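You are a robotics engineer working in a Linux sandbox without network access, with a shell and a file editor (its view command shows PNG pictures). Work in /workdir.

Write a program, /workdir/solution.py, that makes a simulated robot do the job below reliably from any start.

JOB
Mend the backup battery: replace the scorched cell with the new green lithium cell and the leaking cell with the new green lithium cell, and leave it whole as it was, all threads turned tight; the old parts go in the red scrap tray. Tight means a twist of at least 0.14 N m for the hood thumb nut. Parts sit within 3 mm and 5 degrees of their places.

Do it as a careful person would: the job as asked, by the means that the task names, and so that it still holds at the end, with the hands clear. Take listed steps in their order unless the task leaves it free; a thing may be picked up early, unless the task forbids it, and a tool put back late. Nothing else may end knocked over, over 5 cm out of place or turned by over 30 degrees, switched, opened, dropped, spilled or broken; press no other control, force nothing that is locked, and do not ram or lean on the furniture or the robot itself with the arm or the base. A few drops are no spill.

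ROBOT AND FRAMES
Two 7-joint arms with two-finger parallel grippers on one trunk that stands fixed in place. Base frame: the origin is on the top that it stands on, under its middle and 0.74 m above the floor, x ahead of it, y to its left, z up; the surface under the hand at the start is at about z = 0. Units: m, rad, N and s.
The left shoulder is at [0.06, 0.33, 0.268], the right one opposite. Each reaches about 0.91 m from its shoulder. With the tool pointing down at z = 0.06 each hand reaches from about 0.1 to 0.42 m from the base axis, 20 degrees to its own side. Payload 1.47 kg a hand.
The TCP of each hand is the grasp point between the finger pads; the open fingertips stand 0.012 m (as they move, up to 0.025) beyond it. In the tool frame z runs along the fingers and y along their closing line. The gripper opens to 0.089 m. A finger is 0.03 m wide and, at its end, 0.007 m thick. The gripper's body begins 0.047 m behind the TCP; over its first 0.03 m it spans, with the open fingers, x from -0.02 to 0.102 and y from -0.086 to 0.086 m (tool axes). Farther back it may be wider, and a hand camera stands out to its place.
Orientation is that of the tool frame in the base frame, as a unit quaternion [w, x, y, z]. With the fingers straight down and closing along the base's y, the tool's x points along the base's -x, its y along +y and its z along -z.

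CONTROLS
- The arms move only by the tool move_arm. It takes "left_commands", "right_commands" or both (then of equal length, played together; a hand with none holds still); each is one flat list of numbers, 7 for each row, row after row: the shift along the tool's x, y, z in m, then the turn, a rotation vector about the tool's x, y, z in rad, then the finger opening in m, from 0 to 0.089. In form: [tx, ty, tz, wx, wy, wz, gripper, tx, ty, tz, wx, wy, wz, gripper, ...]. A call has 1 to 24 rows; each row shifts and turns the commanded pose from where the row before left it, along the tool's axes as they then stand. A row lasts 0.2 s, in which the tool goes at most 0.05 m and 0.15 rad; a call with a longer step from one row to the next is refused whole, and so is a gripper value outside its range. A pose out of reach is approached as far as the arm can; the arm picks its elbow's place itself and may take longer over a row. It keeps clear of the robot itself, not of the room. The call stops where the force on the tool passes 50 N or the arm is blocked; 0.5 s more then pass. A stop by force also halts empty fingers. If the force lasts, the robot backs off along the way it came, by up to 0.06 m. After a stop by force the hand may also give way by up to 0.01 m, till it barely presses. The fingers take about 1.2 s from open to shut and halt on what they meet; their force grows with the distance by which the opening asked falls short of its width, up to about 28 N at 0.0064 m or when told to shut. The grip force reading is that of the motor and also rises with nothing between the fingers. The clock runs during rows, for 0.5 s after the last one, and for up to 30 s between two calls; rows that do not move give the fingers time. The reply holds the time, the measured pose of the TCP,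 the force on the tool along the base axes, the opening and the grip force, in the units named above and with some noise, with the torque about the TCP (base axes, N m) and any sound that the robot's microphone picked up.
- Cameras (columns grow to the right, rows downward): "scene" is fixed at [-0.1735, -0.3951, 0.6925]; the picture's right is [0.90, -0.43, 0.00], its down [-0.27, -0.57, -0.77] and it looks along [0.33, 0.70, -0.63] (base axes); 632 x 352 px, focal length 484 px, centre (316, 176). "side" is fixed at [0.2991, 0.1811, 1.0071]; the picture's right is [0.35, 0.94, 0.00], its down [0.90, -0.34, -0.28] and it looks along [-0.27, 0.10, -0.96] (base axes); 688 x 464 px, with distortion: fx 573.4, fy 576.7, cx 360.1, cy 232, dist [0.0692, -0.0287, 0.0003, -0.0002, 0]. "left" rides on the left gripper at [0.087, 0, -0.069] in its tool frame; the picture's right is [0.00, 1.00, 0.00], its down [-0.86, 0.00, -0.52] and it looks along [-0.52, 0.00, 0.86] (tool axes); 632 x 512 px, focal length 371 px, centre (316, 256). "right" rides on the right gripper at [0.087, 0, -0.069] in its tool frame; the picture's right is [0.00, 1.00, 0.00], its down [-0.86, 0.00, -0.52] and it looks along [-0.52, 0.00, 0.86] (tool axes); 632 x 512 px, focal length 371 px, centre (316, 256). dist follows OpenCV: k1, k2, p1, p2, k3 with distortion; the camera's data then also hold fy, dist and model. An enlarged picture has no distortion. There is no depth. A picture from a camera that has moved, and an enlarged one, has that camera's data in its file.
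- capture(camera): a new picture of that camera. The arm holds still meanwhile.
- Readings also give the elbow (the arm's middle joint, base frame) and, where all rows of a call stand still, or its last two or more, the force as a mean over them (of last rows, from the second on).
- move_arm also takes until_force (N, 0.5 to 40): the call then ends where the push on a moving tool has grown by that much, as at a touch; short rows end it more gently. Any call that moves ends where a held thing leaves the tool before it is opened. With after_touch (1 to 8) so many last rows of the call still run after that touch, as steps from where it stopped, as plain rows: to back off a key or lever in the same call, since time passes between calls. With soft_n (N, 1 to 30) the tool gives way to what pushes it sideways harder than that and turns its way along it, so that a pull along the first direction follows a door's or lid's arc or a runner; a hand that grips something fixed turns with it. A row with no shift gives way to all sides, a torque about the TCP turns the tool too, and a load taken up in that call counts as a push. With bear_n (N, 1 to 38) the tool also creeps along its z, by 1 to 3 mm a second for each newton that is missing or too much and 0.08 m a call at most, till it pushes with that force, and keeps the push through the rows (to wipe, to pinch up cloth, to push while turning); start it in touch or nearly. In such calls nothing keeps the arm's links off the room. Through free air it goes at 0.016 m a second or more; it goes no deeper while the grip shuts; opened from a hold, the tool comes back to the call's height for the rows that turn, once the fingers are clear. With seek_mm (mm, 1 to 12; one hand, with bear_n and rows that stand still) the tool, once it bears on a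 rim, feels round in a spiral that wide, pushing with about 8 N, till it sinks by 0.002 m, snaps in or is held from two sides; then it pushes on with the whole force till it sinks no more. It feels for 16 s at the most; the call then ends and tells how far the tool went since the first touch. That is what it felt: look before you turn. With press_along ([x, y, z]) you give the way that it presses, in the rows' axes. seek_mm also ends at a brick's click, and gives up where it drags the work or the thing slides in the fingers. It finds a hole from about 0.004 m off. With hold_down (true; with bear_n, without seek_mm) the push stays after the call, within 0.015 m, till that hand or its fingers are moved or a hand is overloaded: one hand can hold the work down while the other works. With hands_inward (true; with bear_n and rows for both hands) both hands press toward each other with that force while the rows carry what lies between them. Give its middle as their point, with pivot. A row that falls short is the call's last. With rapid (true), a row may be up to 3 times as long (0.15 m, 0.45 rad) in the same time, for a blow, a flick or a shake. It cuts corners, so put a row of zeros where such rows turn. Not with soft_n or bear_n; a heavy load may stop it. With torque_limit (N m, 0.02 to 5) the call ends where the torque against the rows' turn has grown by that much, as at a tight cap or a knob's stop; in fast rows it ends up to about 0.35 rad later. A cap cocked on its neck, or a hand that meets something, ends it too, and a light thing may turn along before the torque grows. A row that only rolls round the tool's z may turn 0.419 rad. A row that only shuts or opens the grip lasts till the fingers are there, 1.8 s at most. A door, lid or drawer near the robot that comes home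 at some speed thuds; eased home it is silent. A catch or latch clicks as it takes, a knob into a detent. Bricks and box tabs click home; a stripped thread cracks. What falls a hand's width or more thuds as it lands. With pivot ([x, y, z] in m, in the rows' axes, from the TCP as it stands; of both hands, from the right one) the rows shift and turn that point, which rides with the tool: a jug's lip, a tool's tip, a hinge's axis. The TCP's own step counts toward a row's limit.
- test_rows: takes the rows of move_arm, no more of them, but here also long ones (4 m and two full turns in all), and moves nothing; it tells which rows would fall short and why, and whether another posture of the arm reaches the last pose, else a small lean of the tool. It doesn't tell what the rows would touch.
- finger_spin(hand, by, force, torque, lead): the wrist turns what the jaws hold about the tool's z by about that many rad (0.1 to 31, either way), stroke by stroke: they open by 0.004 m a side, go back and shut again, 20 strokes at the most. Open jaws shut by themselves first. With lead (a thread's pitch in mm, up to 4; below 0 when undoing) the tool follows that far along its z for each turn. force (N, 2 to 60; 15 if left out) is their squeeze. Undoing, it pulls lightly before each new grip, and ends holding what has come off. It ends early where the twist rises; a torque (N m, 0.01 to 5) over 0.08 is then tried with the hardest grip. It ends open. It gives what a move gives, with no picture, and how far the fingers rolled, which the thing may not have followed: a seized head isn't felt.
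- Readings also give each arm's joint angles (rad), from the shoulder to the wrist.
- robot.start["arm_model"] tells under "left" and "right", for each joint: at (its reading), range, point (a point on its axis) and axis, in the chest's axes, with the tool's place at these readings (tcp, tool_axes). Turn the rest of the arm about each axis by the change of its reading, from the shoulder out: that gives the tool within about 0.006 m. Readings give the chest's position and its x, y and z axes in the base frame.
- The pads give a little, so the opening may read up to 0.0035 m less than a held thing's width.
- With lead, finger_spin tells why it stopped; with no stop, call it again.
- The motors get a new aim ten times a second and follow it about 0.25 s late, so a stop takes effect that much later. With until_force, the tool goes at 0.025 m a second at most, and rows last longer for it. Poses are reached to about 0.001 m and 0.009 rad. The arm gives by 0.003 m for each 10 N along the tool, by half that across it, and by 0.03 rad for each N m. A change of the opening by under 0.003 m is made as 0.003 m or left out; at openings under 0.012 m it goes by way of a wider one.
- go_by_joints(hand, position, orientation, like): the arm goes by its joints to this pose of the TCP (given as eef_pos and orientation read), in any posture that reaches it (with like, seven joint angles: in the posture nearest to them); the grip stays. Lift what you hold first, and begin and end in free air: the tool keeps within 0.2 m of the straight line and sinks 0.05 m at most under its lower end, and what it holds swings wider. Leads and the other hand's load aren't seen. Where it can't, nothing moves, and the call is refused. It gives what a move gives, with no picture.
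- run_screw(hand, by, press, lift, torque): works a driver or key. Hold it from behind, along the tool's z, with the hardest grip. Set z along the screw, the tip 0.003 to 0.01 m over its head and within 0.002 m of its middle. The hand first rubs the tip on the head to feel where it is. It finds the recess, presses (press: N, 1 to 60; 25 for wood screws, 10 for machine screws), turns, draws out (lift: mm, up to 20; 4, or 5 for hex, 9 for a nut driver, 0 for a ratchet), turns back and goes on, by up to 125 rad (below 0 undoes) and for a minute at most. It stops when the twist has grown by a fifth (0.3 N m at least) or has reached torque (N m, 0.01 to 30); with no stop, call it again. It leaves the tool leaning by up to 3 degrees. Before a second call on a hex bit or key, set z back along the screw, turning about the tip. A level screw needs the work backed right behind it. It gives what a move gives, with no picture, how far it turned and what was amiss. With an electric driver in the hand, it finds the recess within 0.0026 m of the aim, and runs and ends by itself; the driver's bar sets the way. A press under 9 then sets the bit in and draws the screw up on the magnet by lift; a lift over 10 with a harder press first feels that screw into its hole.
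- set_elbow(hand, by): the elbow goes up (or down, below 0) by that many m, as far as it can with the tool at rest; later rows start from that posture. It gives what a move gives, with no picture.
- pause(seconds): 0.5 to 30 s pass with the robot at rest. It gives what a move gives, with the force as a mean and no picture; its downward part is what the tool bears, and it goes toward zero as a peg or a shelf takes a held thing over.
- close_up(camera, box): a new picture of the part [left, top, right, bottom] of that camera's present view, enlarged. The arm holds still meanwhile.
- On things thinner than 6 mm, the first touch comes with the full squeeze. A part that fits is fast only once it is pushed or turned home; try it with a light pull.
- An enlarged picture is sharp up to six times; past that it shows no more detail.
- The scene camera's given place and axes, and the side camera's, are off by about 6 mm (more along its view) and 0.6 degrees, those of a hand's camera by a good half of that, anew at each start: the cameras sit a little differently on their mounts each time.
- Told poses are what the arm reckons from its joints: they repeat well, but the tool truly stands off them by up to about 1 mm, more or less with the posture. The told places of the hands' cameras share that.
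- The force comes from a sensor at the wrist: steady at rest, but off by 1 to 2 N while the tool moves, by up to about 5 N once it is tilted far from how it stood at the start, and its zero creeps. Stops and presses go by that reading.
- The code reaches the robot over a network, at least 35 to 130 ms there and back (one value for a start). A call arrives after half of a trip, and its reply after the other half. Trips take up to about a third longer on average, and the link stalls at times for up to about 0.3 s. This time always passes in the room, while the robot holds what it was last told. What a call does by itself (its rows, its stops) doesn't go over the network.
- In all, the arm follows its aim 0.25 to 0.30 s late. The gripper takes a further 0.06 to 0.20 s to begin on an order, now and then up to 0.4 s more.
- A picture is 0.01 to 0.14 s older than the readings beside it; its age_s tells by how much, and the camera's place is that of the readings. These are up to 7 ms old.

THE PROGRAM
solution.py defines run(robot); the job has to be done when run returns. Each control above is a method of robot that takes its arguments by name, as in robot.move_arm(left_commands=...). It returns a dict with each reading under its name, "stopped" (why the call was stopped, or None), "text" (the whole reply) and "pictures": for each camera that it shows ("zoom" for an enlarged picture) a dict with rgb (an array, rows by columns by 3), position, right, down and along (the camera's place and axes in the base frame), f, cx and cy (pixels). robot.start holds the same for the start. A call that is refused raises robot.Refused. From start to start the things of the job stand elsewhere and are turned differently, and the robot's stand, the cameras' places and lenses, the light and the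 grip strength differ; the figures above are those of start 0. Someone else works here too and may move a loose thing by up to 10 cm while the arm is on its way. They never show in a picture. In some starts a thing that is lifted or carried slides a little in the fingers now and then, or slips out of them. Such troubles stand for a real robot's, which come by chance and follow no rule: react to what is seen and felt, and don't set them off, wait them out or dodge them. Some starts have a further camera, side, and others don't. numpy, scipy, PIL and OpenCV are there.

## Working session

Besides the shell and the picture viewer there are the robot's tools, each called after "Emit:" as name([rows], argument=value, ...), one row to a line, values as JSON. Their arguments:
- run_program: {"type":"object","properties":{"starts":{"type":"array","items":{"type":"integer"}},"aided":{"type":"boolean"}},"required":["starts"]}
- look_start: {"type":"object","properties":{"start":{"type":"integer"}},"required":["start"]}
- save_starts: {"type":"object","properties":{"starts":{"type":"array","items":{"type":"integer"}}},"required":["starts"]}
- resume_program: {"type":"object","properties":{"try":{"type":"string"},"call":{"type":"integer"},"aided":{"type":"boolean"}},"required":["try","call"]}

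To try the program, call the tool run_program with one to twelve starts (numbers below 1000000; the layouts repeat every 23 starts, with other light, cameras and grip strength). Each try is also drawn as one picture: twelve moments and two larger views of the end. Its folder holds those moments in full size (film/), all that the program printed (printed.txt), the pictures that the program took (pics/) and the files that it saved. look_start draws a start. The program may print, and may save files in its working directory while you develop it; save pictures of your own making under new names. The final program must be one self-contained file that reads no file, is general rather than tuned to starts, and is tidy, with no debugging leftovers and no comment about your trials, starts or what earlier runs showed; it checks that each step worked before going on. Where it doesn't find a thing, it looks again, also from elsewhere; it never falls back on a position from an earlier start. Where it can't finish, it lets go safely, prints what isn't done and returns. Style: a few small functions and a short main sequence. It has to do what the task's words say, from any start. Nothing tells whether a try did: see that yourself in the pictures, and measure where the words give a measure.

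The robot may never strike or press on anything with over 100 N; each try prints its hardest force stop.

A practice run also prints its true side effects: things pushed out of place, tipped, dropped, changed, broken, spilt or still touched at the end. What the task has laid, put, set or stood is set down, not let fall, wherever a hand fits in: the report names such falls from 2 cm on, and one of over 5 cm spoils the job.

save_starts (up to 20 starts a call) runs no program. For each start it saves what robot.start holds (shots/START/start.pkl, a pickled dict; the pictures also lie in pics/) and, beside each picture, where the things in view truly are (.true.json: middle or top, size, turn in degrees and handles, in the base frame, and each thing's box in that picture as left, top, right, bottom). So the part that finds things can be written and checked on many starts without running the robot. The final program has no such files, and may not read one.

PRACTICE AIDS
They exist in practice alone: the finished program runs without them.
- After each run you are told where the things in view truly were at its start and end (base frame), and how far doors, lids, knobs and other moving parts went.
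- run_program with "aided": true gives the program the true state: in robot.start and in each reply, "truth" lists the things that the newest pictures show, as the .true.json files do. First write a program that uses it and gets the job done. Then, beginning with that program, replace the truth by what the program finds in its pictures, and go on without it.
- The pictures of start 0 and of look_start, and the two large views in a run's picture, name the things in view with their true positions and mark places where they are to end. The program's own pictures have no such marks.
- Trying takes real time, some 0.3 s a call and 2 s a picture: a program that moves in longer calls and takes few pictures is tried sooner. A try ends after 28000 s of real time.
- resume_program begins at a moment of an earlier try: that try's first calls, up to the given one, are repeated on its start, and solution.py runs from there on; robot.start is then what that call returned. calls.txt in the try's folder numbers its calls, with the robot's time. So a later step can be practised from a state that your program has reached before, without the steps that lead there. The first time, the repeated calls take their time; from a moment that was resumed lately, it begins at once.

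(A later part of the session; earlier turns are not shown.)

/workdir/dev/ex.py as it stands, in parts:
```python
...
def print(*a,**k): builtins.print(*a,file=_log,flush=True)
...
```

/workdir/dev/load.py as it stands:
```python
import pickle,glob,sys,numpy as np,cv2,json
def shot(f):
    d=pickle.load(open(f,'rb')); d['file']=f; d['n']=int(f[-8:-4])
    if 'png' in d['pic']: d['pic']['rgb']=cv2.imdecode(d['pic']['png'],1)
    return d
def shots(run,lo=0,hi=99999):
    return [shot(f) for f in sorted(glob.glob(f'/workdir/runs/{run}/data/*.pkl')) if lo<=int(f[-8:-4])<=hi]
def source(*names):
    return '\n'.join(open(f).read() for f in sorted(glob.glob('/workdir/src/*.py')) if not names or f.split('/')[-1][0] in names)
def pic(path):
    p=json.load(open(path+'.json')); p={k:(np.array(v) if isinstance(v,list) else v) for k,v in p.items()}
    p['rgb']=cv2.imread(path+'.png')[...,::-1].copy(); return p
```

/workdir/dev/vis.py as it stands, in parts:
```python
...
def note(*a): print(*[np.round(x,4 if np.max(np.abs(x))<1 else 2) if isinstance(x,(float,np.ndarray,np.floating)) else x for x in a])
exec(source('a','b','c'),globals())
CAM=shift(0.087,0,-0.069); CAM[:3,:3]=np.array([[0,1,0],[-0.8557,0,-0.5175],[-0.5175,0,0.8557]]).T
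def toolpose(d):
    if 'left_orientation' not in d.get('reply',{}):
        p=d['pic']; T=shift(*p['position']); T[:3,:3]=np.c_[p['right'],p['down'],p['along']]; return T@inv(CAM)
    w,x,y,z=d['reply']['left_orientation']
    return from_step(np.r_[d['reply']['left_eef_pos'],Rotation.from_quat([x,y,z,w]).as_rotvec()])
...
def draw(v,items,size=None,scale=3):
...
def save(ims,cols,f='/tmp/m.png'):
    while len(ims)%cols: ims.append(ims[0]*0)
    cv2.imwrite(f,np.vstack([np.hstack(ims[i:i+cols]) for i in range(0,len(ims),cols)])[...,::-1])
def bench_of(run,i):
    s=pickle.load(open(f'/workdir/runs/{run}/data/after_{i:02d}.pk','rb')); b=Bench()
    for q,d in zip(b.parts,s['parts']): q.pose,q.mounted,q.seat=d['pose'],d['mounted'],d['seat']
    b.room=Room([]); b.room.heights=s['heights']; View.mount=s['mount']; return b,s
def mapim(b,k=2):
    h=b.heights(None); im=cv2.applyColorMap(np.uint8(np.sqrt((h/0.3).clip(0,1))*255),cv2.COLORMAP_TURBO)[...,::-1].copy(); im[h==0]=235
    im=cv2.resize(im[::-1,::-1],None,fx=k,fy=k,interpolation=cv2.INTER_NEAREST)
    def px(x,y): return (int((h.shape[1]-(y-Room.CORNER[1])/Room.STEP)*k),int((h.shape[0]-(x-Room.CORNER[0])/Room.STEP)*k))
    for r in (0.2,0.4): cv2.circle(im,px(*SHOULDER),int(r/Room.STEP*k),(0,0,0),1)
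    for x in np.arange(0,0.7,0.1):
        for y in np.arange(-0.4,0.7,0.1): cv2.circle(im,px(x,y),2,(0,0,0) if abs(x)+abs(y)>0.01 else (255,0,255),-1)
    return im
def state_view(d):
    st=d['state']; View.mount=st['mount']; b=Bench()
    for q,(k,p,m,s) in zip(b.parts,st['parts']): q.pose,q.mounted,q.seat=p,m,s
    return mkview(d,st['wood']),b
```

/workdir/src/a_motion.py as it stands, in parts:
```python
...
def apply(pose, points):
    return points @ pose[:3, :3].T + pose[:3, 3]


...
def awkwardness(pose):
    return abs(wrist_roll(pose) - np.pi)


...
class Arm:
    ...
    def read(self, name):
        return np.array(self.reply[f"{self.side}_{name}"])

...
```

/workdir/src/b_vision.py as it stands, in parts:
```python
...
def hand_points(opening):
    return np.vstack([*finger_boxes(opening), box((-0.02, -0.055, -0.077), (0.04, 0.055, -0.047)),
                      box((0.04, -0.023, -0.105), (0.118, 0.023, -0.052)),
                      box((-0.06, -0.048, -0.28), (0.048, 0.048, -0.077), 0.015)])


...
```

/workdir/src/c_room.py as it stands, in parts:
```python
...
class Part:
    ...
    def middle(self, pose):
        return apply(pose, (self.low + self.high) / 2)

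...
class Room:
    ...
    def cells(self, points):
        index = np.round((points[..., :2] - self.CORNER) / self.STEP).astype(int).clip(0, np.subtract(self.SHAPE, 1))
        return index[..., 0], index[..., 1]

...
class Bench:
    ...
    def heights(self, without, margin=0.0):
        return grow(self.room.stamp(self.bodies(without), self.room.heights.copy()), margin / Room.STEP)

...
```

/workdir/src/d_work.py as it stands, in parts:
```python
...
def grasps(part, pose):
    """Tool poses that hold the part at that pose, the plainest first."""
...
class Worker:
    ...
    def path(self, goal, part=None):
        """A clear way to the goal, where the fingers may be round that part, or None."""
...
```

Emit:
run_program(starts=[1,2,4,6,7,8], aided=true)

```text
start 1: the program ran to its end; ended at 1780 s after 1436 calls; force stops 0; side effects: none; picture: runs/026_start1/film.png
truly, at the start (base frame, m): backup battery base middle [0.28, 0.077, 0.054], turned -66.0 degrees; green lithium cell middle [0.261, 0.118, 0.043], turned -66.0 degrees; green lithium cell middle [0.235, 0.388, 0.033], turned -23.0 degrees; green lithium cell middle [0.286, 0.064, 0.043], turned -66.0 degrees; green lithium cell middle [0.182, 0.297, 0.039], turned -64.0 degrees; grey battery hood middle [0.28, 0.077, 0.082], turned -66.0 degrees; hood thumb nut middle [0.249, 0.145, 0.1], turned -66.0 degrees; hood thumb nut middle [0.31, 0.01, 0.1], turned -66.0 degrees; scorched cell middle [0.274, 0.091, 0.043], turned -66.0 degrees; leaking cell middle [0.298, 0.036, 0.043], turned -66.0 degrees; red scrap tray top [0.264, -0.127, 0.004], turned 97.0 degrees; battery leaflet middle [0.493, 0.104, 0.133], turned -89.0 degrees; blue cloth middle [0.431, 0.425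, 0.022], its own corners [[0.35, 0.464, 0.009], [0.375, 0.434, 0.001], [0.477, 0.326, 0.001], [0.423, 0.507, 0.006]], 21% lying open; red scrap tray middle [0.264, -0.127, 0.014], turned -83.0 degrees; teal t-shirt middle [0.479, -0.283, 0.035], its own corners (two of the hem, then the upper outer ends) [[0.56, -0.288, 0.002], [0.484, -0.306, 0.001], [0.463, -0.185, 0.001], [0.54, -0.356, 0.003]], the middle of its top edge [0.387, -0.231, 0.002], 17% lying open; relay box middle [0.228, -0.298, 0.013], turned -90.0 degrees
truly, at the end (base frame, m): backup battery base middle [0.279, 0.077, 0.054], turned -67.0 degrees; green lithium cell middle [0.262, 0.118, 0.043], turned -67.0 degrees; green lithium cell middle [0.297, 0.035, 0.043], turned -104.0 degrees; green lithium cell middle [0.285, 0.063, 0.043], turned -67.0 degrees; green lithium cell middle [0.274, 0.09, 0.043], turned -128.0 degrees; red contact board middle [0.279, 0.076, 0.083], turned -67.0 degrees; grey battery hood middle [0.279, 0.076, 0.082], turned -67.0 degrees; hood thumb nut middle [0.25, 0.145, 0.1], turned -53.0 degrees; hood thumb nut middle [0.308, 0.009, 0.1], turned 109.0 degrees; scorched cell middle [0.262, -0.106, 0.037], turned -90.0 degrees; leaking cell middle [0.288, -0.124, 0.037], turned -60.0 degrees; red scrap tray top [0.264, -0.127, 0.004], turned 97.0 degrees; six pole terminal middle [0.188, 0.202, 0.011], turned -92.0 degrees; folded teal t-shirt middle [0.293, -0.511, 0.031], turned -89.0 degrees; folded teal t-shirt middle [0.301, -0.506, 0.01], turned -91.0 degrees; new cell holder middle [0.171, 0.319, 0.01], turned -64.0 degrees
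source.py:990: RuntimeWarning: All-NaN slice encountered
  colours = np.array([np.nanmedian([view.sample(apply(cell.pose, ring)) for view in views], (0, 1)) for cell in cells])
mount nut: the battery is not where it was
mount nut: the battery is not where it was
mount nut: the battery is not where it was
mount nut: the nut is not between the fingers
mount nut: the battery is not where it was
mount nut: the battery is not where it was
The battery is mended.

start 2: the program ran to its end; ended at 1288 s after 1019 calls; force stops 0; side effects: none; picture: runs/026_start2/film.png
truly, at the start (base frame, m): backup battery base middle [0.13, 0.164, 0.054], turned -124.0 degrees; green lithium cell middle [0.156, 0.201, 0.043], turned -124.0 degrees; green lithium cell middle [0.235, 0.429, 0.033], turned 74.0 degrees; green lithium cell middle [0.122, 0.152, 0.043], turned -124.0 degrees; green lithium cell middle [0.25, 0.497, 0.033], turned 134.0 degrees; grey battery hood middle [0.13, 0.164, 0.082], turned -124.0 degrees; hood thumb nut middle [0.172, 0.225, 0.1], turned -124.0 degrees; hood thumb nut middle [0.089, 0.103, 0.1], turned -124.0 degrees; scorched cell middle [0.139, 0.176, 0.043], turned -124.0 degrees; leaking cell middle [0.105, 0.127, 0.043], turned -124.0 degrees; red scrap tray top [0.193, -0.03, 0.004], turned 100.0 degrees; battery leaflet middle [0.429, 0.158, 0.133], turned -97.0 degrees; blue cloth middle [0.43, 0.525, 0.022], its own corners [[0.35, 0.565, 0.009], [0.375, 0.535, 0.001], [0.477, 0.426, 0.001], [0.423, 0.607, 0.006]], 21% lying open; red scrap tray middle [0.193, -0.03, 0.014], turned -80.0 degrees; teal t-shirt middle [0.479, -0.183, 0.035], its own corners (two of the hem, then the upper outer ends) [[0.56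, -0.187, 0.002], [0.484, -0.206, 0.001], [0.463, -0.084, 0.001], [0.54, -0.256, 0.003]], the middle of its top edge [0.387, -0.13, 0.002], 17% lying open; new cell holder middle [0.166, 0.405, 0.01], turned -68.0 degrees
truly, at the end (base frame, m): backup battery base middle [0.127, 0.162, 0.054], turned -124.0 degrees; green lithium cell middle [0.153, 0.199, 0.043], turned -124.0 degrees; green lithium cell middle [0.136, 0.175, 0.043], turned 115.0 degrees; green lithium cell middle [0.119, 0.15, 0.043], turned -124.0 degrees; green lithium cell middle [0.102, 0.125, 0.043], turned -18.0 degrees; grey battery hood middle [0.128, 0.162, 0.082], turned -124.0 degrees; hood thumb nut middle [0.169, 0.223, 0.1], turned 82.0 degrees; hood thumb nut middle [0.086, 0.101, 0.1], turned 151.0 degrees; scorched cell middle [0.19, -0.009, 0.037], turned 90.0 degrees; leaking cell middle [0.197, -0.048, 0.037], turned -90.0 degrees; red scrap tray top [0.193, -0.03, 0.004], turned 100.0 degrees; folded teal t-shirt middle [0.293, -0.411, 0.031], turned -89.0 degrees; folded teal t-shirt middle [0.301, -0.406, 0.01], turned -91.0 degrees; six pole terminal middle [0.188, 0.302, 0.011], turned -92.0 degrees; battery leaflet middle [0.429, 0.158, 0.133], turned -97.0 degrees; red scrap tray middle [0.193, -0.03, 0.014], turned -80.0 degrees
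source.py:990: RuntimeWarning: All-NaN slice encountered
  colours = np.array([np.nanmedian([view.sample(apply(cell.pose, ring)) for view in views], (0, 1)) for cell in cells])
find bad cells: the bad cells cannot be told from the good ones
The battery is mended.

start 4: the program ran to its end; ended at 1296 s after 1056 calls; force stops 0; side effects: none; picture: runs/026_start4/film.png
truly, at the start (base frame, m): backup battery base middle [0.302, 0.164, 0.054], turned -113.0 degrees; green lithium cell middle [0.319, 0.206, 0.043], turned -113.0 degrees; green lithium cell middle [0.179, 0.318, 0.039], turned -107.0 degrees; green lithium cell middle [0.296, 0.15, 0.043], turned -113.0 degrees; green lithium cell middle [0.235, 0.285, 0.033], turned -89.0 degrees; red contact board middle [0.302, 0.164, 0.083], turned -113.0 degrees; grey battery hood middle [0.302, 0.164, 0.082], turned -113.0 degrees; hood thumb nut middle [0.33, 0.232, 0.1], turned -113.0 degrees; hood thumb nut middle [0.273, 0.096, 0.1], turned -113.0 degrees; scorched cell middle [0.308, 0.178, 0.043], turned -113.0 degrees; leaking cell middle [0.284, 0.122, 0.043], turned -113.0 degrees; red scrap tray top [0.217, -0.063, 0.004], turned 12.0 degrees; battery leaflet middle [0.504, 0.09, 0.133], turned -88.0 degrees; blue cloth middle [0.43, 0.425, 0.022], its own corners [[0.35, 0.465, 0.009], [0.375, 0.435, 0.001], [0.477, 0.326, 0.001], [0.423, 0.507, 0.006]], 21% lying open; red scrap tray middle [0.217, -0.063, 0.014], turned -168.0 degrees; six pole terminal middle [0.188, 0.202, 0.011], turned -92.0 degrees
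truly, at the end (base frame, m): backup battery base middle [0.3, 0.166, 0.054], turned -114.0 degrees; green lithium cell middle [0.318, 0.207, 0.043], turned -114.0 degrees; green lithium cell middle [0.281, 0.125, 0.043], turned 164.0 degrees; green lithium cell middle [0.294, 0.152, 0.043], turned -114.0 degrees; green lithium cell middle [0.306, 0.179, 0.043], turned 169.0 degrees; red contact board middle [0.3, 0.166, 0.083], turned -114.0 degrees; grey battery hood middle [0.3, 0.165, 0.082], turned -114.0 degrees; hood thumb nut middle [0.33, 0.233, 0.1], turned -169.0 degrees; hood thumb nut middle [0.27, 0.098, 0.1], turned -8.0 degrees; scorched cell middle [0.212, -0.037, 0.037], turned -90.0 degrees; leaking cell middle [0.198, -0.065, 0.037], turned -90.0 degrees; red scrap tray top [0.217, -0.063, 0.004], turned 12.0 degrees; folded teal t-shirt middle [0.293, -0.511, 0.031], turned -89.0 degrees; battery leaflet middle [0.504, 0.09, 0.133], turned -88.0 degrees; blue cloth middle [0.43, 0.425, 0.022], its own corners [[0.35, 0.465, 0.009], [0.375, 0.435, 0.001], [0.477, 0.326, 0.001], [0.423, 0.507, 0.006]], 21% lying open; folded teal t-shirt middle [0.302, -0.506, 0.01], turned -91.0 degrees
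The battery is mended.

start 6: the program ran to its end; ended at 791 s after 575 calls; force stops 0; side effects: none; picture: runs/026_start6/film.png
truly, at the start (base frame, m): backup battery base middle [0.259, 0.248, 0.054], turned -92.0 degrees; green lithium cell middle [0.261, 0.293, 0.043], turned -92.0 degrees; green lithium cell middle [0.119, 0.514, 0.009], turned 68.0 degrees; green lithium cell middle [0.259, 0.233, 0.043], turned -92.0 degrees; green lithium cell middle [0.227, 0.385, 0.033], turned -119.0 degrees; red contact board middle [0.259, 0.248, 0.083], turned -92.0 degrees; grey battery hood middle [0.259, 0.248, 0.082], turned -92.0 degrees; hood thumb nut middle [0.262, 0.322, 0.1], turned -92.0 degrees; hood thumb nut middle [0.257, 0.174, 0.1], turned -92.0 degrees; scorched cell middle [0.26, 0.263, 0.043], turned -92.0 degrees; leaking cell middle [0.258, 0.203, 0.043], turned -92.0 degrees; red scrap tray top [0.25, 0.061, 0.004], turned -102.0 degrees; battery leaflet middle [0.482, 0.2, 0.133], turned -96.0 degrees; blue cloth middle [0.43, 0.525, 0.022], its own corners [[0.35, 0.565, 0.009], [0.375, 0.535, 0.001], [0.477, 0.426, 0.001], [0.423, 0.607, 0.006]], 21% lying open; teal t-shirt middle [0.479, -0.183, 0.035], its own corners (two of the hem, then the upper outer ends) [[0.56, -0.187, 0.002], [0.484, -0.206, 0.001], [0.463, -0.084, 0.001], [0.54, -0.256, 0.003]], the middle of its top edge [0.387, -0.13, 0.002], 17% lying open; new cell holder middle [0.169, 0.439, 0.01], turned -107.0 degrees
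truly, at the end (base frame, m): backup battery base middle [0.259, 0.247, 0.054], turned -92.0 degrees; green lithium cell middle [0.34, 0.349, 0.033], turned 37.0 degrees; green lithium cell middle [0.152, 0.558, 0.033], turned -102.0 degrees; green lithium cell middle [0.258, 0.232, 0.043], turned -92.0 degrees; green lithium cell middle [0.259, 0.262, 0.043], turned 119.0 degrees; red contact board middle [0.332, 0.208, 0.008], turned -92.0 degrees; grey battery hood middle [0.285, 0.544, 0.012], turned 88.0 degrees; hood thumb nut middle [0.297, 0.4, 0.007], turned 117.0 degrees; hood thumb nut middle [0.129, 0.099, 0.007], turned 29.0 degrees; scorched cell middle [0.226, 0.066, 0.037], turned -90.0 degrees; leaking cell middle [0.257, 0.202, 0.043], turned -92.0 degrees; red scrap tray top [0.25, 0.061, 0.004], turned -102.0 degrees; battery leaflet middle [0.482, 0.2, 0.133], turned -96.0 degrees; folded teal t-shirt middle [0.293, -0.411, 0.031], turned -89.0 degrees; folded teal t-shirt middle [0.301, -0.406, 0.01], turned -91.0 degrees; six pole terminal middle [0.188, 0.302, 0.011], turned -92.0 degrees
scrap old cell: the arm stopped: stopped in row 8 (left hand): the force on the tool changed by as much as was asked; the commanded pose now lies on the row's line, as far along as the tool got
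scrap old cell: the arm stopped: stopped in row 8 (left hand): the force on the tool changed by as much as was asked; the commanded pose now lies on the row's line, as far along as the tool got
scrap old cell: the arm stopped: stopped in row 23 (left hand): the force on the tool changed by as much as was asked; the commanded pose now lies on the row's line, as far along as the tool got
scrap old cell: the arm stopped: stopped in row 23 (left hand): the force on the tool changed by as much as was asked; the commanded pose now lies on the row's line, as far along as the tool got
scrap old cell: the arm stopped: stopped in row 23 (left hand): the force on the tool changed by as much as was asked; the commanded pose now lies on the row's line, as far along as the tool got
scrap old cell: the old cell does not go down
scrap old cell: the arm stopped: stopped in row 20 (left hand): the force on the tool changed by as much as was asked; the commanded pose now lies on the row's line, as far along as the tool got
scrap old cell: the arm stopped: stopped in row 5 (left hand): the force on the tool changed by as much as was asked; the commanded pose now lies on the row's line, as far along as the tool got
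Not done: 'scrap old cell' and the steps after it.

start 7: the program ran to its end; ended at 483 s after 337 calls; force stops 0; side effects: none; picture: runs/026_start7/film.png
truly, at the start (base frame, m): backup battery base middle [0.313, 0.306, 0.054], turned -95.0 degrees; green lithium cell middle [0.316, 0.351, 0.043], turned -95.0 degrees; green lithium cell middle [0.259, 0.429, 0.009], turned 127.0 degrees; green lithium cell middle [0.312, 0.291, 0.043], turned -95.0 degrees; green lithium cell middle [0.139, 0.492, 0.033], turned 23.0 degrees; red contact board middle [0.313, 0.306, 0.083], turned -95.0 degrees; grey battery hood middle [0.313, 0.306, 0.082], turned -95.0 degrees; hood thumb nut middle [0.319, 0.38, 0.1], turned -95.0 degrees; hood thumb nut middle [0.307, 0.232, 0.1], turned -95.0 degrees; scorched cell middle [0.314, 0.321, 0.043], turned -95.0 degrees; red scrap tray top [0.247, 0.032, 0.004], turned -19.0 degrees; blue cloth middle [0.43, 0.525, 0.022], its own corners [[0.35, 0.565, 0.009], [0.375, 0.535, 0.001], [0.477, 0.426, 0.001], [0.423, 0.607, 0.006]], 21% lying open; battery leaflet middle [0.5, 0.192, 0.133], turned -94.0 degrees; new cell holder middle [0.198, 0.42, 0.01], turned -92.0 degrees; teal t-shirt middle [0.479, -0.183, 0.035], its own corners (two of the hem, then the upper outer ends) [[0.56, -0.187, 0.002], [0.484, -0.206, 0.001], [0.463, -0.084, 0.001], [0.54, -0.256, 0.003]], the middle of its top edge [0.387, -0.13, 0.002], 17% lying open; red scrap tray middle [0.247, 0.032, 0.014], turned 161.0 degrees
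truly, at the end (base frame, m): backup battery base middle [0.313, 0.306, 0.054], turned -95.0 degrees; green lithium cell middle [0.316, 0.351, 0.043], turned -95.0 degrees; green lithium cell middle [0.259, 0.429, 0.009], turned 127.0 degrees; green lithium cell middle [0.312, 0.291, 0.043], turned -95.0 degrees; green lithium cell middle [0.139, 0.492, 0.033], turned 23.0 degrees; red contact board middle [0.313, 0.306, 0.083], turned -95.0 degrees; grey battery hood middle [0.313, 0.306, 0.082], turned -95.0 degrees; hood thumb nut middle [0.319, 0.38, 0.1], turned -95.0 degrees; hood thumb nut middle [0.307, 0.232, 0.1], turned -95.0 degrees; scorched cell middle [0.314, 0.321, 0.043], turned -95.0 degrees; leaking cell middle [0.309, 0.261, 0.043], turned -95.0 degrees; red scrap tray top [0.247, 0.032, 0.004], turned -19.0 degrees; folded teal t-shirt middle [0.293, -0.411, 0.031], turned -89.0 degrees; new cell holder middle [0.198, 0.42, 0.01], turned -92.0 degrees; folded teal t-shirt middle [0.301, -0.406, 0.01], turned -91.0 degrees; six pole terminal middle [0.188, 0.302, 0.011], turned -92.0 degrees
stand ready new cell: the new cell is out of reach
stand ready new cell: the new cell is out of reach
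stand ready new cell: the new cell is out of reach
stand ready new cell: the new cell is out of reach
stand ready new cell: the new cell is out of reach
stand ready new cell: the new cell is out of reach
stand ready new cell: the new cell is out of reach
stand ready new cell: the new cell is out of reach
Not done: 'stand ready new cell' and the steps after it.

start 8: the program ran to its end; ended at 950 s after 795 calls; force stops 0; side effects: none; picture: runs/026_start8/film.png
truly, at the start (base frame, m): backup battery base middle [0.286, 0.42, 0.054], turned -79.0 degrees; green lithium cell middle [0.277, 0.464, 0.043], turned -79.0 degrees; green lithium cell middle [0.153, 0.492, 0.033], turned 146.0 degrees; green lithium cell middle [0.289, 0.405, 0.043], turned -79.0 degrees; green lithium cell middle [0.181, 0.372, 0.039], turned -134.0 degrees; red contact board middle [0.286, 0.42, 0.083], turned -79.0 degrees; grey battery hood middle [0.286, 0.42, 0.082], turned -79.0 degrees; hood thumb nut middle [0.272, 0.493, 0.1], turned -79.0 degrees; hood thumb nut middle [0.301, 0.347, 0.1], turned -79.0 degrees; scorched cell middle [0.283, 0.435, 0.043], turned -79.0 degrees; leaking cell middle [0.295, 0.376, 0.043], turned -79.0 degrees; red scrap tray top [0.188, 0.007, 0.004], turned 88.0 degrees; battery leaflet middle [0.474, 0.155, 0.133], turned -85.0 degrees; blue cloth middle [0.43, 0.525, 0.022], its own corners [[0.35, 0.565, 0.009], [0.375, 0.535, 0.001], [0.477, 0.426, 0.001], [0.423, 0.607, 0.006]], 21% lying open; teal t-shirt middle [0.479, -0.183, 0.035], its own corners (two of the hem, then the upper outer ends) [[0.56, -0.187, 0.002], [0.484, -0.206, 0.001], [0.463, -0.084, 0.001], [0.54, -0.256, 0.003]], the middle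 of its top edge [0.387, -0.13, 0.002], 17% lying open; new cell holder middle [0.181, 0.419, 0.01], turned -89.0 degrees
truly, at the end (base frame, m): backup battery base middle [0.286, 0.42, 0.054], turned -78.0 degrees; green lithium cell middle [0.277, 0.464, 0.043], turned -79.0 degrees; green lithium cell middle [0.153, 0.492, 0.033], turned 146.0 degrees; green lithium cell middle [0.289, 0.406, 0.043], turned -78.0 degrees; green lithium cell middle [0.297, 0.277, 0.033], turned -156.0 degrees; red contact board middle [0.116, 0.555, 0.008], turned -123.0 degrees; grey battery hood middle [0.235, 0.161, 0.012], turned 147.0 degrees; hood thumb nut middle [0.223, 0.568, 0.007], turned 106.0 degrees; hood thumb nut middle [0.297, 0.207, 0.007], turned 72.0 degrees; scorched cell middle [0.283, 0.435, 0.043], turned -78.0 degrees; leaking cell middle [0.295, 0.376, 0.043], turned -78.0 degrees; red scrap tray top [0.188, 0.007, 0.004], turned 88.0 degrees; folded teal t-shirt middle [0.293, -0.411, 0.031], turned -89.0 degrees; new cell holder middle [0.181, 0.419, 0.01], turned -89.0 degrees; folded teal t-shirt middle [0.301, -0.406, 0.01], turned -91.0 degrees; six pole terminal middle [0.188, 0.302, 0.011], turned -92.0 degrees
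source.py:990: RuntimeWarning: All-NaN slice encountered
  colours = np.array([np.nanmedian([view.sample(apply(cell.pose, ring)) for view in views], (0, 1)) for cell in cells])
find bad cells: the bad cells cannot be told from the good ones
find bad cells: the bad cells cannot be told from the good ones
find bad cells: the bad cells cannot be told from the good ones
find bad cells: the bad cells cannot be told from the good ones
find bad cells: the bad cells cannot be told from the good ones
find bad cells: the bad cells cannot be told from the good ones
find bad cells: the bad cells cannot be told from the good ones
find bad cells: the bad cells cannot be told from the good ones
Not done: 'find bad cells' and the steps after it.
```

```bash
cd /workdir; cat > dev/trouble.sh <<'E'
#!/bin/bash
# context of each trouble: RUN [lines before] [how many] [width]
grep -v -E '^#[0-9]+ (capture|[0-9/]+ set_)' /workdir/runs/$1/log.txt | sed 's/ J \[[^]]*\]//; s/stopped in row/row/; s/(left hand): //' | grep -m ${3:-99} -B ${2:-3} TROUBLE | cut -c1-${4:-170}
E
chmod +x dev/trouble.sh; dev/trouble.sh 026_start1 3; echo =======; grep -E 'rings' runs/026*/log.txt | cut -c1-170; echo ======; dev/trouble.sh 026_start6 6 3; echo =====; dev/trouble.sh 026_start7 8 1 220
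```

```text
#884 1053/748 move l 8  p [0.2202, 0.1028, 0.1658] F [-0.9, -0.7, -0.6] Tz -0.01 w 0.0204 
#887 1055/750 move l 5  p [0.2784, 0.1838, 0.1657] F [-0.6, -0.5, -0.4] Tz 0.0 w 0.0204 
confirm battery 0.323 [-0.6979 0.3984 -0.6438] [0.2784 0.0763 -0.0004] 113.556
TROUBLE the battery is not where it was
--
#958 1150/807 move l 8  p [0.2201, 0.103, 0.1664] F [-0.6, -0.8, -0.8] Tz 0.0 w 0.0216 
#961 1152/809 move l 6  p [0.2799, 0.1838, 0.1658] F [-0.9, -1.0, -1.0] Tz -0.01 w 0.0216 
confirm battery 0.327 [-0.3849 0.2071 0.2140] [0.2785 0.0760 0.0000] 113.581
TROUBLE the battery is not where it was
--
#1032 1244/863 move l 8  p [0.2192, 0.1027, 0.1657] F [-0.6, -0.8, -1.5] Tz 0.0 w 0.0216 
#1035 1246/865 move l 5  p [0.2792, 0.1841, 0.1652] F [-0.6, -0.7, -1.3] Tz 0.0 w 0.0216 
confirm battery 0.330 [-0.3169 0.0571 0.3230] [0.2786 0.0759 0.0002] 113.543
TROUBLE the battery is not where it was
--
#1100 1332/917 move l 11 {'until_force': 4} p [0.2974, 0.2441, 0.0265] F [-0.7, -1.1, -0.6] Tz 0.0 w 0.0376 
   arrived [-0.25 -0.38 0.70 -0.98 -1.74 -1.58]
confirm nut 0.059 [-0.3717 -0.6287 0.4849] [0.2968 0.2431 0.0131] -148.500
TROUBLE the nut is not between the fingers
--
#1161 1423/967 move l 17  p [0.2194, 0.1036, 0.1652] F [-0.7, -0.9, -1.2] Tz 0.0 w 0.0204 
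#1164 1425/969 move l 6  p [0.2793, 0.184, 0.1656] F [-0.7, -0.9, -1.1] Tz 0.0 w 0.0204 
confirm battery 0.329 [-0.3898 0.2142 0.0387] [0.2785 0.0761 -0.0001] 113.619
TROUBLE the battery is not where it was
--
#1237 1520/1021 move l 8  p [0.2197, 0.1035, 0.1665] F [-0.3, -1.3, -1.2] Tz -0.01 w 0.0204 
#1241 1523/1023 move l 6  p [0.2788, 0.1851, 0.1666] F [-0.2, -1.4, -1.3] Tz 0.0 w 0.0204 
confirm battery 0.327 [-0.2505 0.0054 0.4326] [0.2787 0.0759 0.0002] 113.588
TROUBLE the battery is not where it was
=======
runs/026_start1/log.txt:rings [0.51 0.90 -0.65] [0.0468 0.1294 0.1937] [0.05 0.15 -1.26] [nan nan nan]
runs/026_start2/log.txt:rings [0.0362 0.1117 0.2903] [0.03 0.12 -0.94] [0.0318 0.1062 0.3463] [nan nan nan]
runs/026_start2/log.txt:rings [0.0380 0.1154 0.3563] [0.03 0.12 -0.91] [0.0345 0.1095 0.3929] [0.10 0.21 -1.47]
runs/026_start4/log.txt:rings [0.51 0.86 -0.47] [0.0398 0.1122 0.2943] [0.06 0.16 -1.20] [0.0491 0.1314 -0.2036]
runs/026_start6/log.txt:rings [0.50 0.87 -0.38] [0.0317 0.1073 0.4128] [0.03 0.18 -1.13] [0.07 0.19 -0.80]
runs/026_start8/log.txt:rings [0.0380 0.1081 0.2818] [0.05 0.14 -1.33] [0.0401 0.1181 0.0971] [nan nan nan]
runs/026_start8/log.txt:rings [0.0358 0.1099 0.4131] [0.05 0.15 -1.14] [0.0401 0.1235 0.2104] [nan nan nan]
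runs/026_start8/log.txt:rings [0.0368 0.1089 0.4040] [0.04 0.15 -1.18] [0.0396 0.1229 0.1595] [nan nan nan]
runs/026_start8/log.txt:rings [0.0365 0.1098 0.4612] [0.06 0.14 -1.14] [0.0390 0.1231 0.2555] [nan nan nan]
runs/026_start8/log.txt:rings [0.0357 0.1087 0.4667] [0.05 0.15 -1.12] [0.0389 0.1249 0.2614] [nan nan nan]
runs/026_start8/log.txt:rings [0.0362 0.1081 0.4328] [0.05 0.14 -1.17] [0.0391 0.1225 0.2152] [nan nan nan]
runs/026_start8/log.txt:rings [0.0380 0.1105 0.3847] [0.06 0.15 -1.20] [0.0411 0.1242 0.2186] [nan nan nan]
runs/026_start8/log.txt:rings [0.0373 0.1099 0.3434] [0.03 0.15 -1.26] [0.0412 0.1222 0.1680] [nan nan nan]
======
#482 654/497 move l 6  p [0.2891, 0.0658, 0.1479] F [0.1, -0.3, 0.0] Tz 0.02 w 0.0184 
confirm tray 0.771 [0.12 1.07 -0.07] [0.2501 0.0608 0.0265] -101.697
   grip old cell 0.539 [0.45 -0.04 0.78 -0.00 -10.00 -3.74] 0.649 [-6.65 -0.14 5.86 -0.00 -82.56 2.44]
   SLID
#487 657/500 move l 5  p [0.2689, 0.0588, 0.1483] F [0.3, -0.2, 0.2] Tz 0.01 w 0.0184 
#488 661/503 move l 8 {'until_force': 4} p [0.2682, 0.0594, 0.0719] F [0.7, -0.1, 1.1] Tz 0.02 w 0.0184 STOP row 8 the force on the tool changed by as much
TROUBLE the arm stopped: row 8 the force on the tool changed by as much as was asked; the commanded pose now lies on the row's line, as far along as the tool got
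--
#490 664/504 move l 4 {'until_force': 12} p [0.2685, 0.059, 0.1065] F [0.1, -0.2, 0.0] Tz 0.02 w 0.0184 
   grip old cell 0.647 [-0.45 0.14 0.56 -0.00 -4.73 -4.90] 0.685 [4.46 0.33 -3.40 -0.00 42.38 2.63]
#494 666/507 move l 7  p [0.1751, -0.0256, 0.1421] F [0.7, -0.3, 0.2] Tz 0.01 w 0.0184 
   grip old cell 0.656 [-0.60 0.27 0.19 -0.00 0.28 -1.19] 0.701 [4.32 0.57 -3.80 -0.00 45.21 -2.30]
#497 668/508 move l 2  p [0.1739, -0.0259, 0.1418] F [0.3, -0.2, 0.2] Tz 0.01 w 0.0184 
#498 672/511 move l 8 {'until_force': 4} p [0.1741, -0.0254, 0.0681] F [0.2, -0.4, 0.9] Tz 0.01 w 0.0184 STOP row 8 the force on the tool changed by as much
TROUBLE the arm stopped: row 8 the force on the tool changed by as much as was asked; the commanded pose now lies on the row's line, as far along as the tool got
--
#500 675/512 move l 4 {'until_force': 12} p [0.1743, -0.0255, 0.1029] F [0.4, -0.2, 0.0] Tz 0.02 w 0.0184 
   grip old cell 0.621 [0.28 0.22 -0.38 0.00 1.74 3.43] 0.679 [5.87 0.54 -5.29 0.00 57.37 4.61]
#504 677/515 move l 7  p [0.1269, 0.0098, 0.2929] F [0.2, -0.5, 0.0] Tz 0.02 w 0.0184 
   grip old cell 0.653 [-0.68 0.20 0.25 0.00 -9.23 -0.08] 0.701 [4.50 0.40 -3.90 -0.00 42.84 -4.76]
#507 679/516 move l 2  p [0.1272, 0.0099, 0.2938] F [0.3, -0.3, -0.1] Tz 0.02 w 0.0184 
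#508 689/521 move l 23 {'until_force': 4} p [0.1261, 0.0121, 0.068] F [0.4, -0.3, 1.1] Tz 0.02 w 0.0184 STOP row 23 the force on the tool changed by as muc
TROUBLE the arm stopped: row 23 the force on the tool changed by as much as was asked; the commanded pose now lies on the row's line, as far along as the tool got
=====
find new cell 0.435 (274 -181 7 up0.0: 0.24) (288 -184 7 up0.0: 0.20) (186 -177 7 up0.0: 0.19) (288 -181 7 up0.0: 0.20) (275 -191 10 up0.0: 0.13) (285 448 8 up0.0: 0.43)
polarity [0.3454 0.2214] [0.4350 0.3538]
confirm new cell 0.435 [-0.0588 -0.0273 -0.0620] [0.2845 0.4479 0.0080] 36.946
===== stand ready new cell 0 @54
#55 108/166 move l 1  p [0.3095, 0.2344, 0.1398] F [0.2, -0.1, 0.1] Tz 0.0 w 0.0343 
===== stand ready new cell 0 @56
#57 109/167 move l 1  p [0.3095, 0.2344, 0.1398] F [0.2, -0.1, 0.1] Tz 0.0 w 0.0343 
#58 109/167 move l 1  p [0.3095, 0.2344, 0.1398] F [0.2, -0.1, 0.1] Tz 0.0 w 0.0343 
TROUBLE the new cell is out of reach
```

```bash
cd /workdir/dev; sed -i "s/exec(source('a','b','c'),globals())/exec(source(),globals())/" vis.py; python - <<'E'
from vis import *
b,s=bench_of('026_start7',1)
c=b.spares[1]; H=hand_points(0.0344)
def rep():
    for i,T in enumerate(grasps(c,c.pose)):
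        P=apply(T,H); o=b.heights(c,0.004)[b.room.cells(P)]-P[:,2]
        print(np.degrees(LYING_GRIPS[i//4]).round(),i%4,'awk %.1f'%awkwardness(T),'ov %.3f'%o.max(),H[o.argmax()].round(3),P[o.argmax()].round(3)) if awkwardness(T)<2.55 else 0
rep()
im=mapim(b,4)[200:600,100:700]
for p in (*b.nuts,b.hood,b.board): p.pose=None
print(); rep()
S=shots('026_start7',1,40)
save([im,cv2.resize(S[0]['pic']['rgb'],(600,486))[:400]],2)
E
grep -h -B1 SLID /workdir/runs/02[46]*/log.txt | grep grip | cut -c1-140
```

```text
[180.  25.] 0 awk 0.2 ov 0.055 [-0.005  0.059 -0.02 ] [0.308 0.392 0.052]
[180.  25.] 1 awk 0.2 ov 0.063 [ 0.015  0.054 -0.02 ] [0.307 0.398 0.043]
[180.  25.] 2 awk 0.2 ov 0.057 [ 0.118  0.023 -0.081] [0.406 0.511 0.055]
[180.  25.] 3 awk 0.2 ov 0.050 [ 0.015  0.043 -0.02 ] [0.288 0.397 0.043]
[180.   0.] 0 awk 0.2 ov 0.059 [ 0.005  0.059 -0.02 ] [0.304 0.389 0.048]
[180.   0.] 1 awk 0.2 ov 0.046 [ 0.01   0.043 -0.02 ] [0.287 0.395 0.048]
[180.   0.] 2 awk 0.2 ov 0.059 [ 0.     0.054 -0.02 ] [0.307 0.398 0.048]
[180.   0.] 3 awk 0.2 ov 0.046 [ 0.015  0.059 -0.02 ] [0.287 0.376 0.048]
[180. -30.] 0 awk 0.2 ov 0.045 [ 0.     0.059 -0.02 ] [0.286 0.375 0.049]
[180. -30.] 1 awk 0.2 ov 0.002 [-0.015 -0.021  0.025] [0.234 0.436 0.003]
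[180. -30.] 2 awk 0.2 ov 0.053 [ 0.01   0.059 -0.02 ] [0.304 0.388 0.054]
[180. -30.] 3 awk 0.2 ov 0.011 [-0.015 -0.024  0.019] [0.217 0.427 0.007]

[180.  25.] 0 awk 0.2 ov 0.043 [ 0.118  0.012 -0.052] [0.379 0.505 0.029]
[180.  25.] 1 awk 0.2 ov 0.027 [ 0.118  0.023 -0.07 ] [0.38  0.491 0.045]
[180.  25.] 2 awk 0.2 ov 0.057 [ 0.118  0.023 -0.081] [0.406 0.511 0.055]
[180.  25.] 3 awk 0.2 ov 0.003 [-0.015 -0.021  0.025] [0.213 0.42  0.015]
[180.   0.] 0 awk 0.2 ov -0.003 [-0.015 -0.017  0.025] [0.242 0.438 0.003]
[180.   0.] 1 awk 0.2 ov 0.002 [-0.015 -0.017  0.025] [0.23  0.429 0.003]
[180.   0.] 2 awk 0.2 ov -0.003 [-0.015 -0.017  0.025] [0.253 0.445 0.003]
[180.   0.] 3 awk 0.2 ov 0.016 [-0.015 -0.024  0.025] [0.213 0.425 0.003]
[180. -30.] 0 awk 0.2 ov -0.003 [-0.015 -0.017  0.025] [0.248 0.442 0.003]
[180. -30.] 1 awk 0.2 ov 0.002 [-0.015 -0.021  0.025] [0.234 0.436 0.003]
[180. -30.] 2 awk 0.2 ov -0.003 [-0.015 -0.017  0.025] [0.258 0.45  0.003]
[180. -30.] 3 awk 0.2 ov 0.011 [-0.015 -0.024  0.019] [0.217 0.427 0.007]
   grip hood 0.680 [-0.80 -0.80 -0.60 -0.00 -2.69 -1.15] 0.776 [-1.30 -0.86 -0.68 -0.00 -4.26 -0.70]
   grip new cell 0.526 [-0.20 -0.12 0.80 0.00 -9.97 3.32] 0.607 [-1.18 -0.19 2.87 0.00 -83.38 -2.35]
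   grip new cell 0.481 [0.80 -0.79 0.80 0.00 -8.75 -2.39] 0.606 [1.27 -0.67 0.43 -0.00 -72.20 -4.62]
   grip board 0.531 [0.06 0.25 -0.79 0.00 -10.00 3.49] 0.668 [0.29 -0.24 -4.88 0.00 14.58 -1.01]
   grip nut 0.580 [-0.80 -0.76 -0.80 -0.00 9.90 4.71] 0.725 [8.12 -0.95 -10.07 0.00 -151.12 -4.12]
   grip nut 0.652 [-0.80 -0.51 -0.80 0.00 -5.46 -4.65] 0.737 [9.10 -0.70 -10.61 -0.00 -155.68 -4.76]
   grip nut 0.470 [0.80 0.28 0.58 0.00 9.93 -3.71] 0.750 [-4.29 -0.14 1.66 0.00 27.68 -2.08]
   grip nut 0.576 [-0.80 0.13 -0.80 0.00 9.22 -0.60] 0.722 [0.07 0.10 -2.09 -0.00 -16.80 -3.42]
   grip old cell 0.539 [0.45 -0.04 0.78 -0.00 -10.00 -3.74] 0.649 [-6.65 -0.14 5.86 -0.00 -82.56 2.44]
```

View /tmp/m.png

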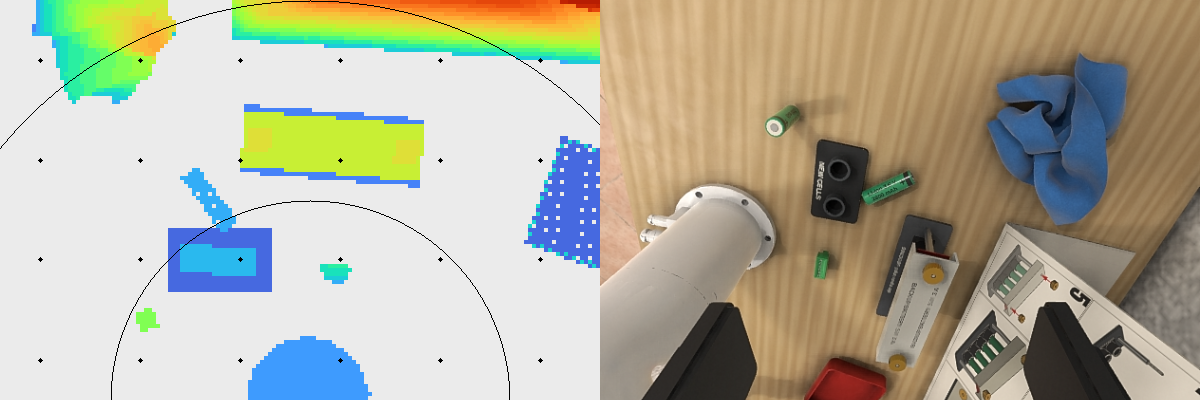

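```bash
cd /workdir/dev; cat > /tmp/g1.py <<'E'
import sys; sys.path.insert(0,'/workdir/dev')
from vis import *
import re
ims=[]
for run in ('026_start1','026_start6','024_start5','024_start0','024_start22'):
    L=open(f'/workdir/runs/{run}/log.txt').read().split('\n')
    for i,l in enumerate(L):
        if 'SLID' in l:
            n=int(L[i-2].split()[0][1:]); d=shot(f'/workdir/runs/{run}/data/{n:04d}.pkl'); v,b=state_view(d); st=d['state']; p=b.parts[st['held']]
            T=toolpose(d); G=T@st['grip']; mid=p.middle(G)
            t=min([t for t in d['truth'] if 'centre' in t],key=lambda t:norm(np.array(t['centre'])-mid))
            print(run,n,p.kind,L[i-1][8:],'| true mid offset (tool)',(T[:3,:3].T@(np.array(t['centre'])-mid)*1000).round(1),t['name'],t['tilt'])
            pose,q=fit(p.marks,[v],G,(0.015,0.001,0.015,0,0.3,0.005),4000); print('     fit mid offset',(T[:3,:3].T@(p.middle(pose)-mid)*1000).round(1),q)
            ims+=[draw(v,[(p.marks,G)],(340,340),2),draw(v,[(p.marks,pose)],(340,340),2)] if p.round else []
save(ims,4)
E
python /tmp/g1.py
```

```text
026_start6 484 old cell old cell 0.539 [0.45 -0.04 0.78 -0.00 -10.00 -3.74] 0.649 [-6.65 -0.14 5.86 -0.00 -82.56 2.44] | true mid offset (tool) [-0.7 -0.1 -0.1] green lithium cell 0
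     fit mid offset [ 4.  -0.1 -6. ] 0.6492581667662796
024_start5 160 new cell new cell 0.481 [0.80 -0.79 0.80 0.00 -8.75 -2.39] 0.606 [1.27 -0.67 0.43 -0.00 -72.20 -4.62] | true mid offset (tool) [ 0.7 -0.1 -0.4] green lithium cell 0
     fit mid offset [2.9 0.7 2. ] 0.6049681531349457
024_start5 492 board board 0.531 [0.06 0.25 -0.79 0.00 -10.00 3.49] 0.668 [0.29 -0.24 -4.88 0.00 14.58 -1.01] | true mid offset (tool) [-0.2 -0.1  4.8] red contact board 0
     fit mid offset [-0.4 -0.3  4.9] 0.6677027061261258
024_start0 633 hood hood 0.680 [-0.80 -0.80 -0.60 -0.00 -2.69 -1.15] 0.776 [-1.30 -0.86 -0.68 -0.00 -4.26 -0.70] | true mid offset (tool) [-0.3 -0.   0.5] grey battery hood 0
     fit mid offset [-1.2  0.9  0.7] 0.7759284270483665
024_start22 260 new cell new cell 0.526 [-0.20 -0.12 0.80 0.00 -9.97 3.32] 0.607 [-1.18 -0.19 2.87 0.00 -83.38 -2.35] | true mid offset (tool) [ 0.7  0.3 -1. ] green lithium cell 0
     fit mid offset [3.4 0.2 0.2] 0.6072987499549518
```

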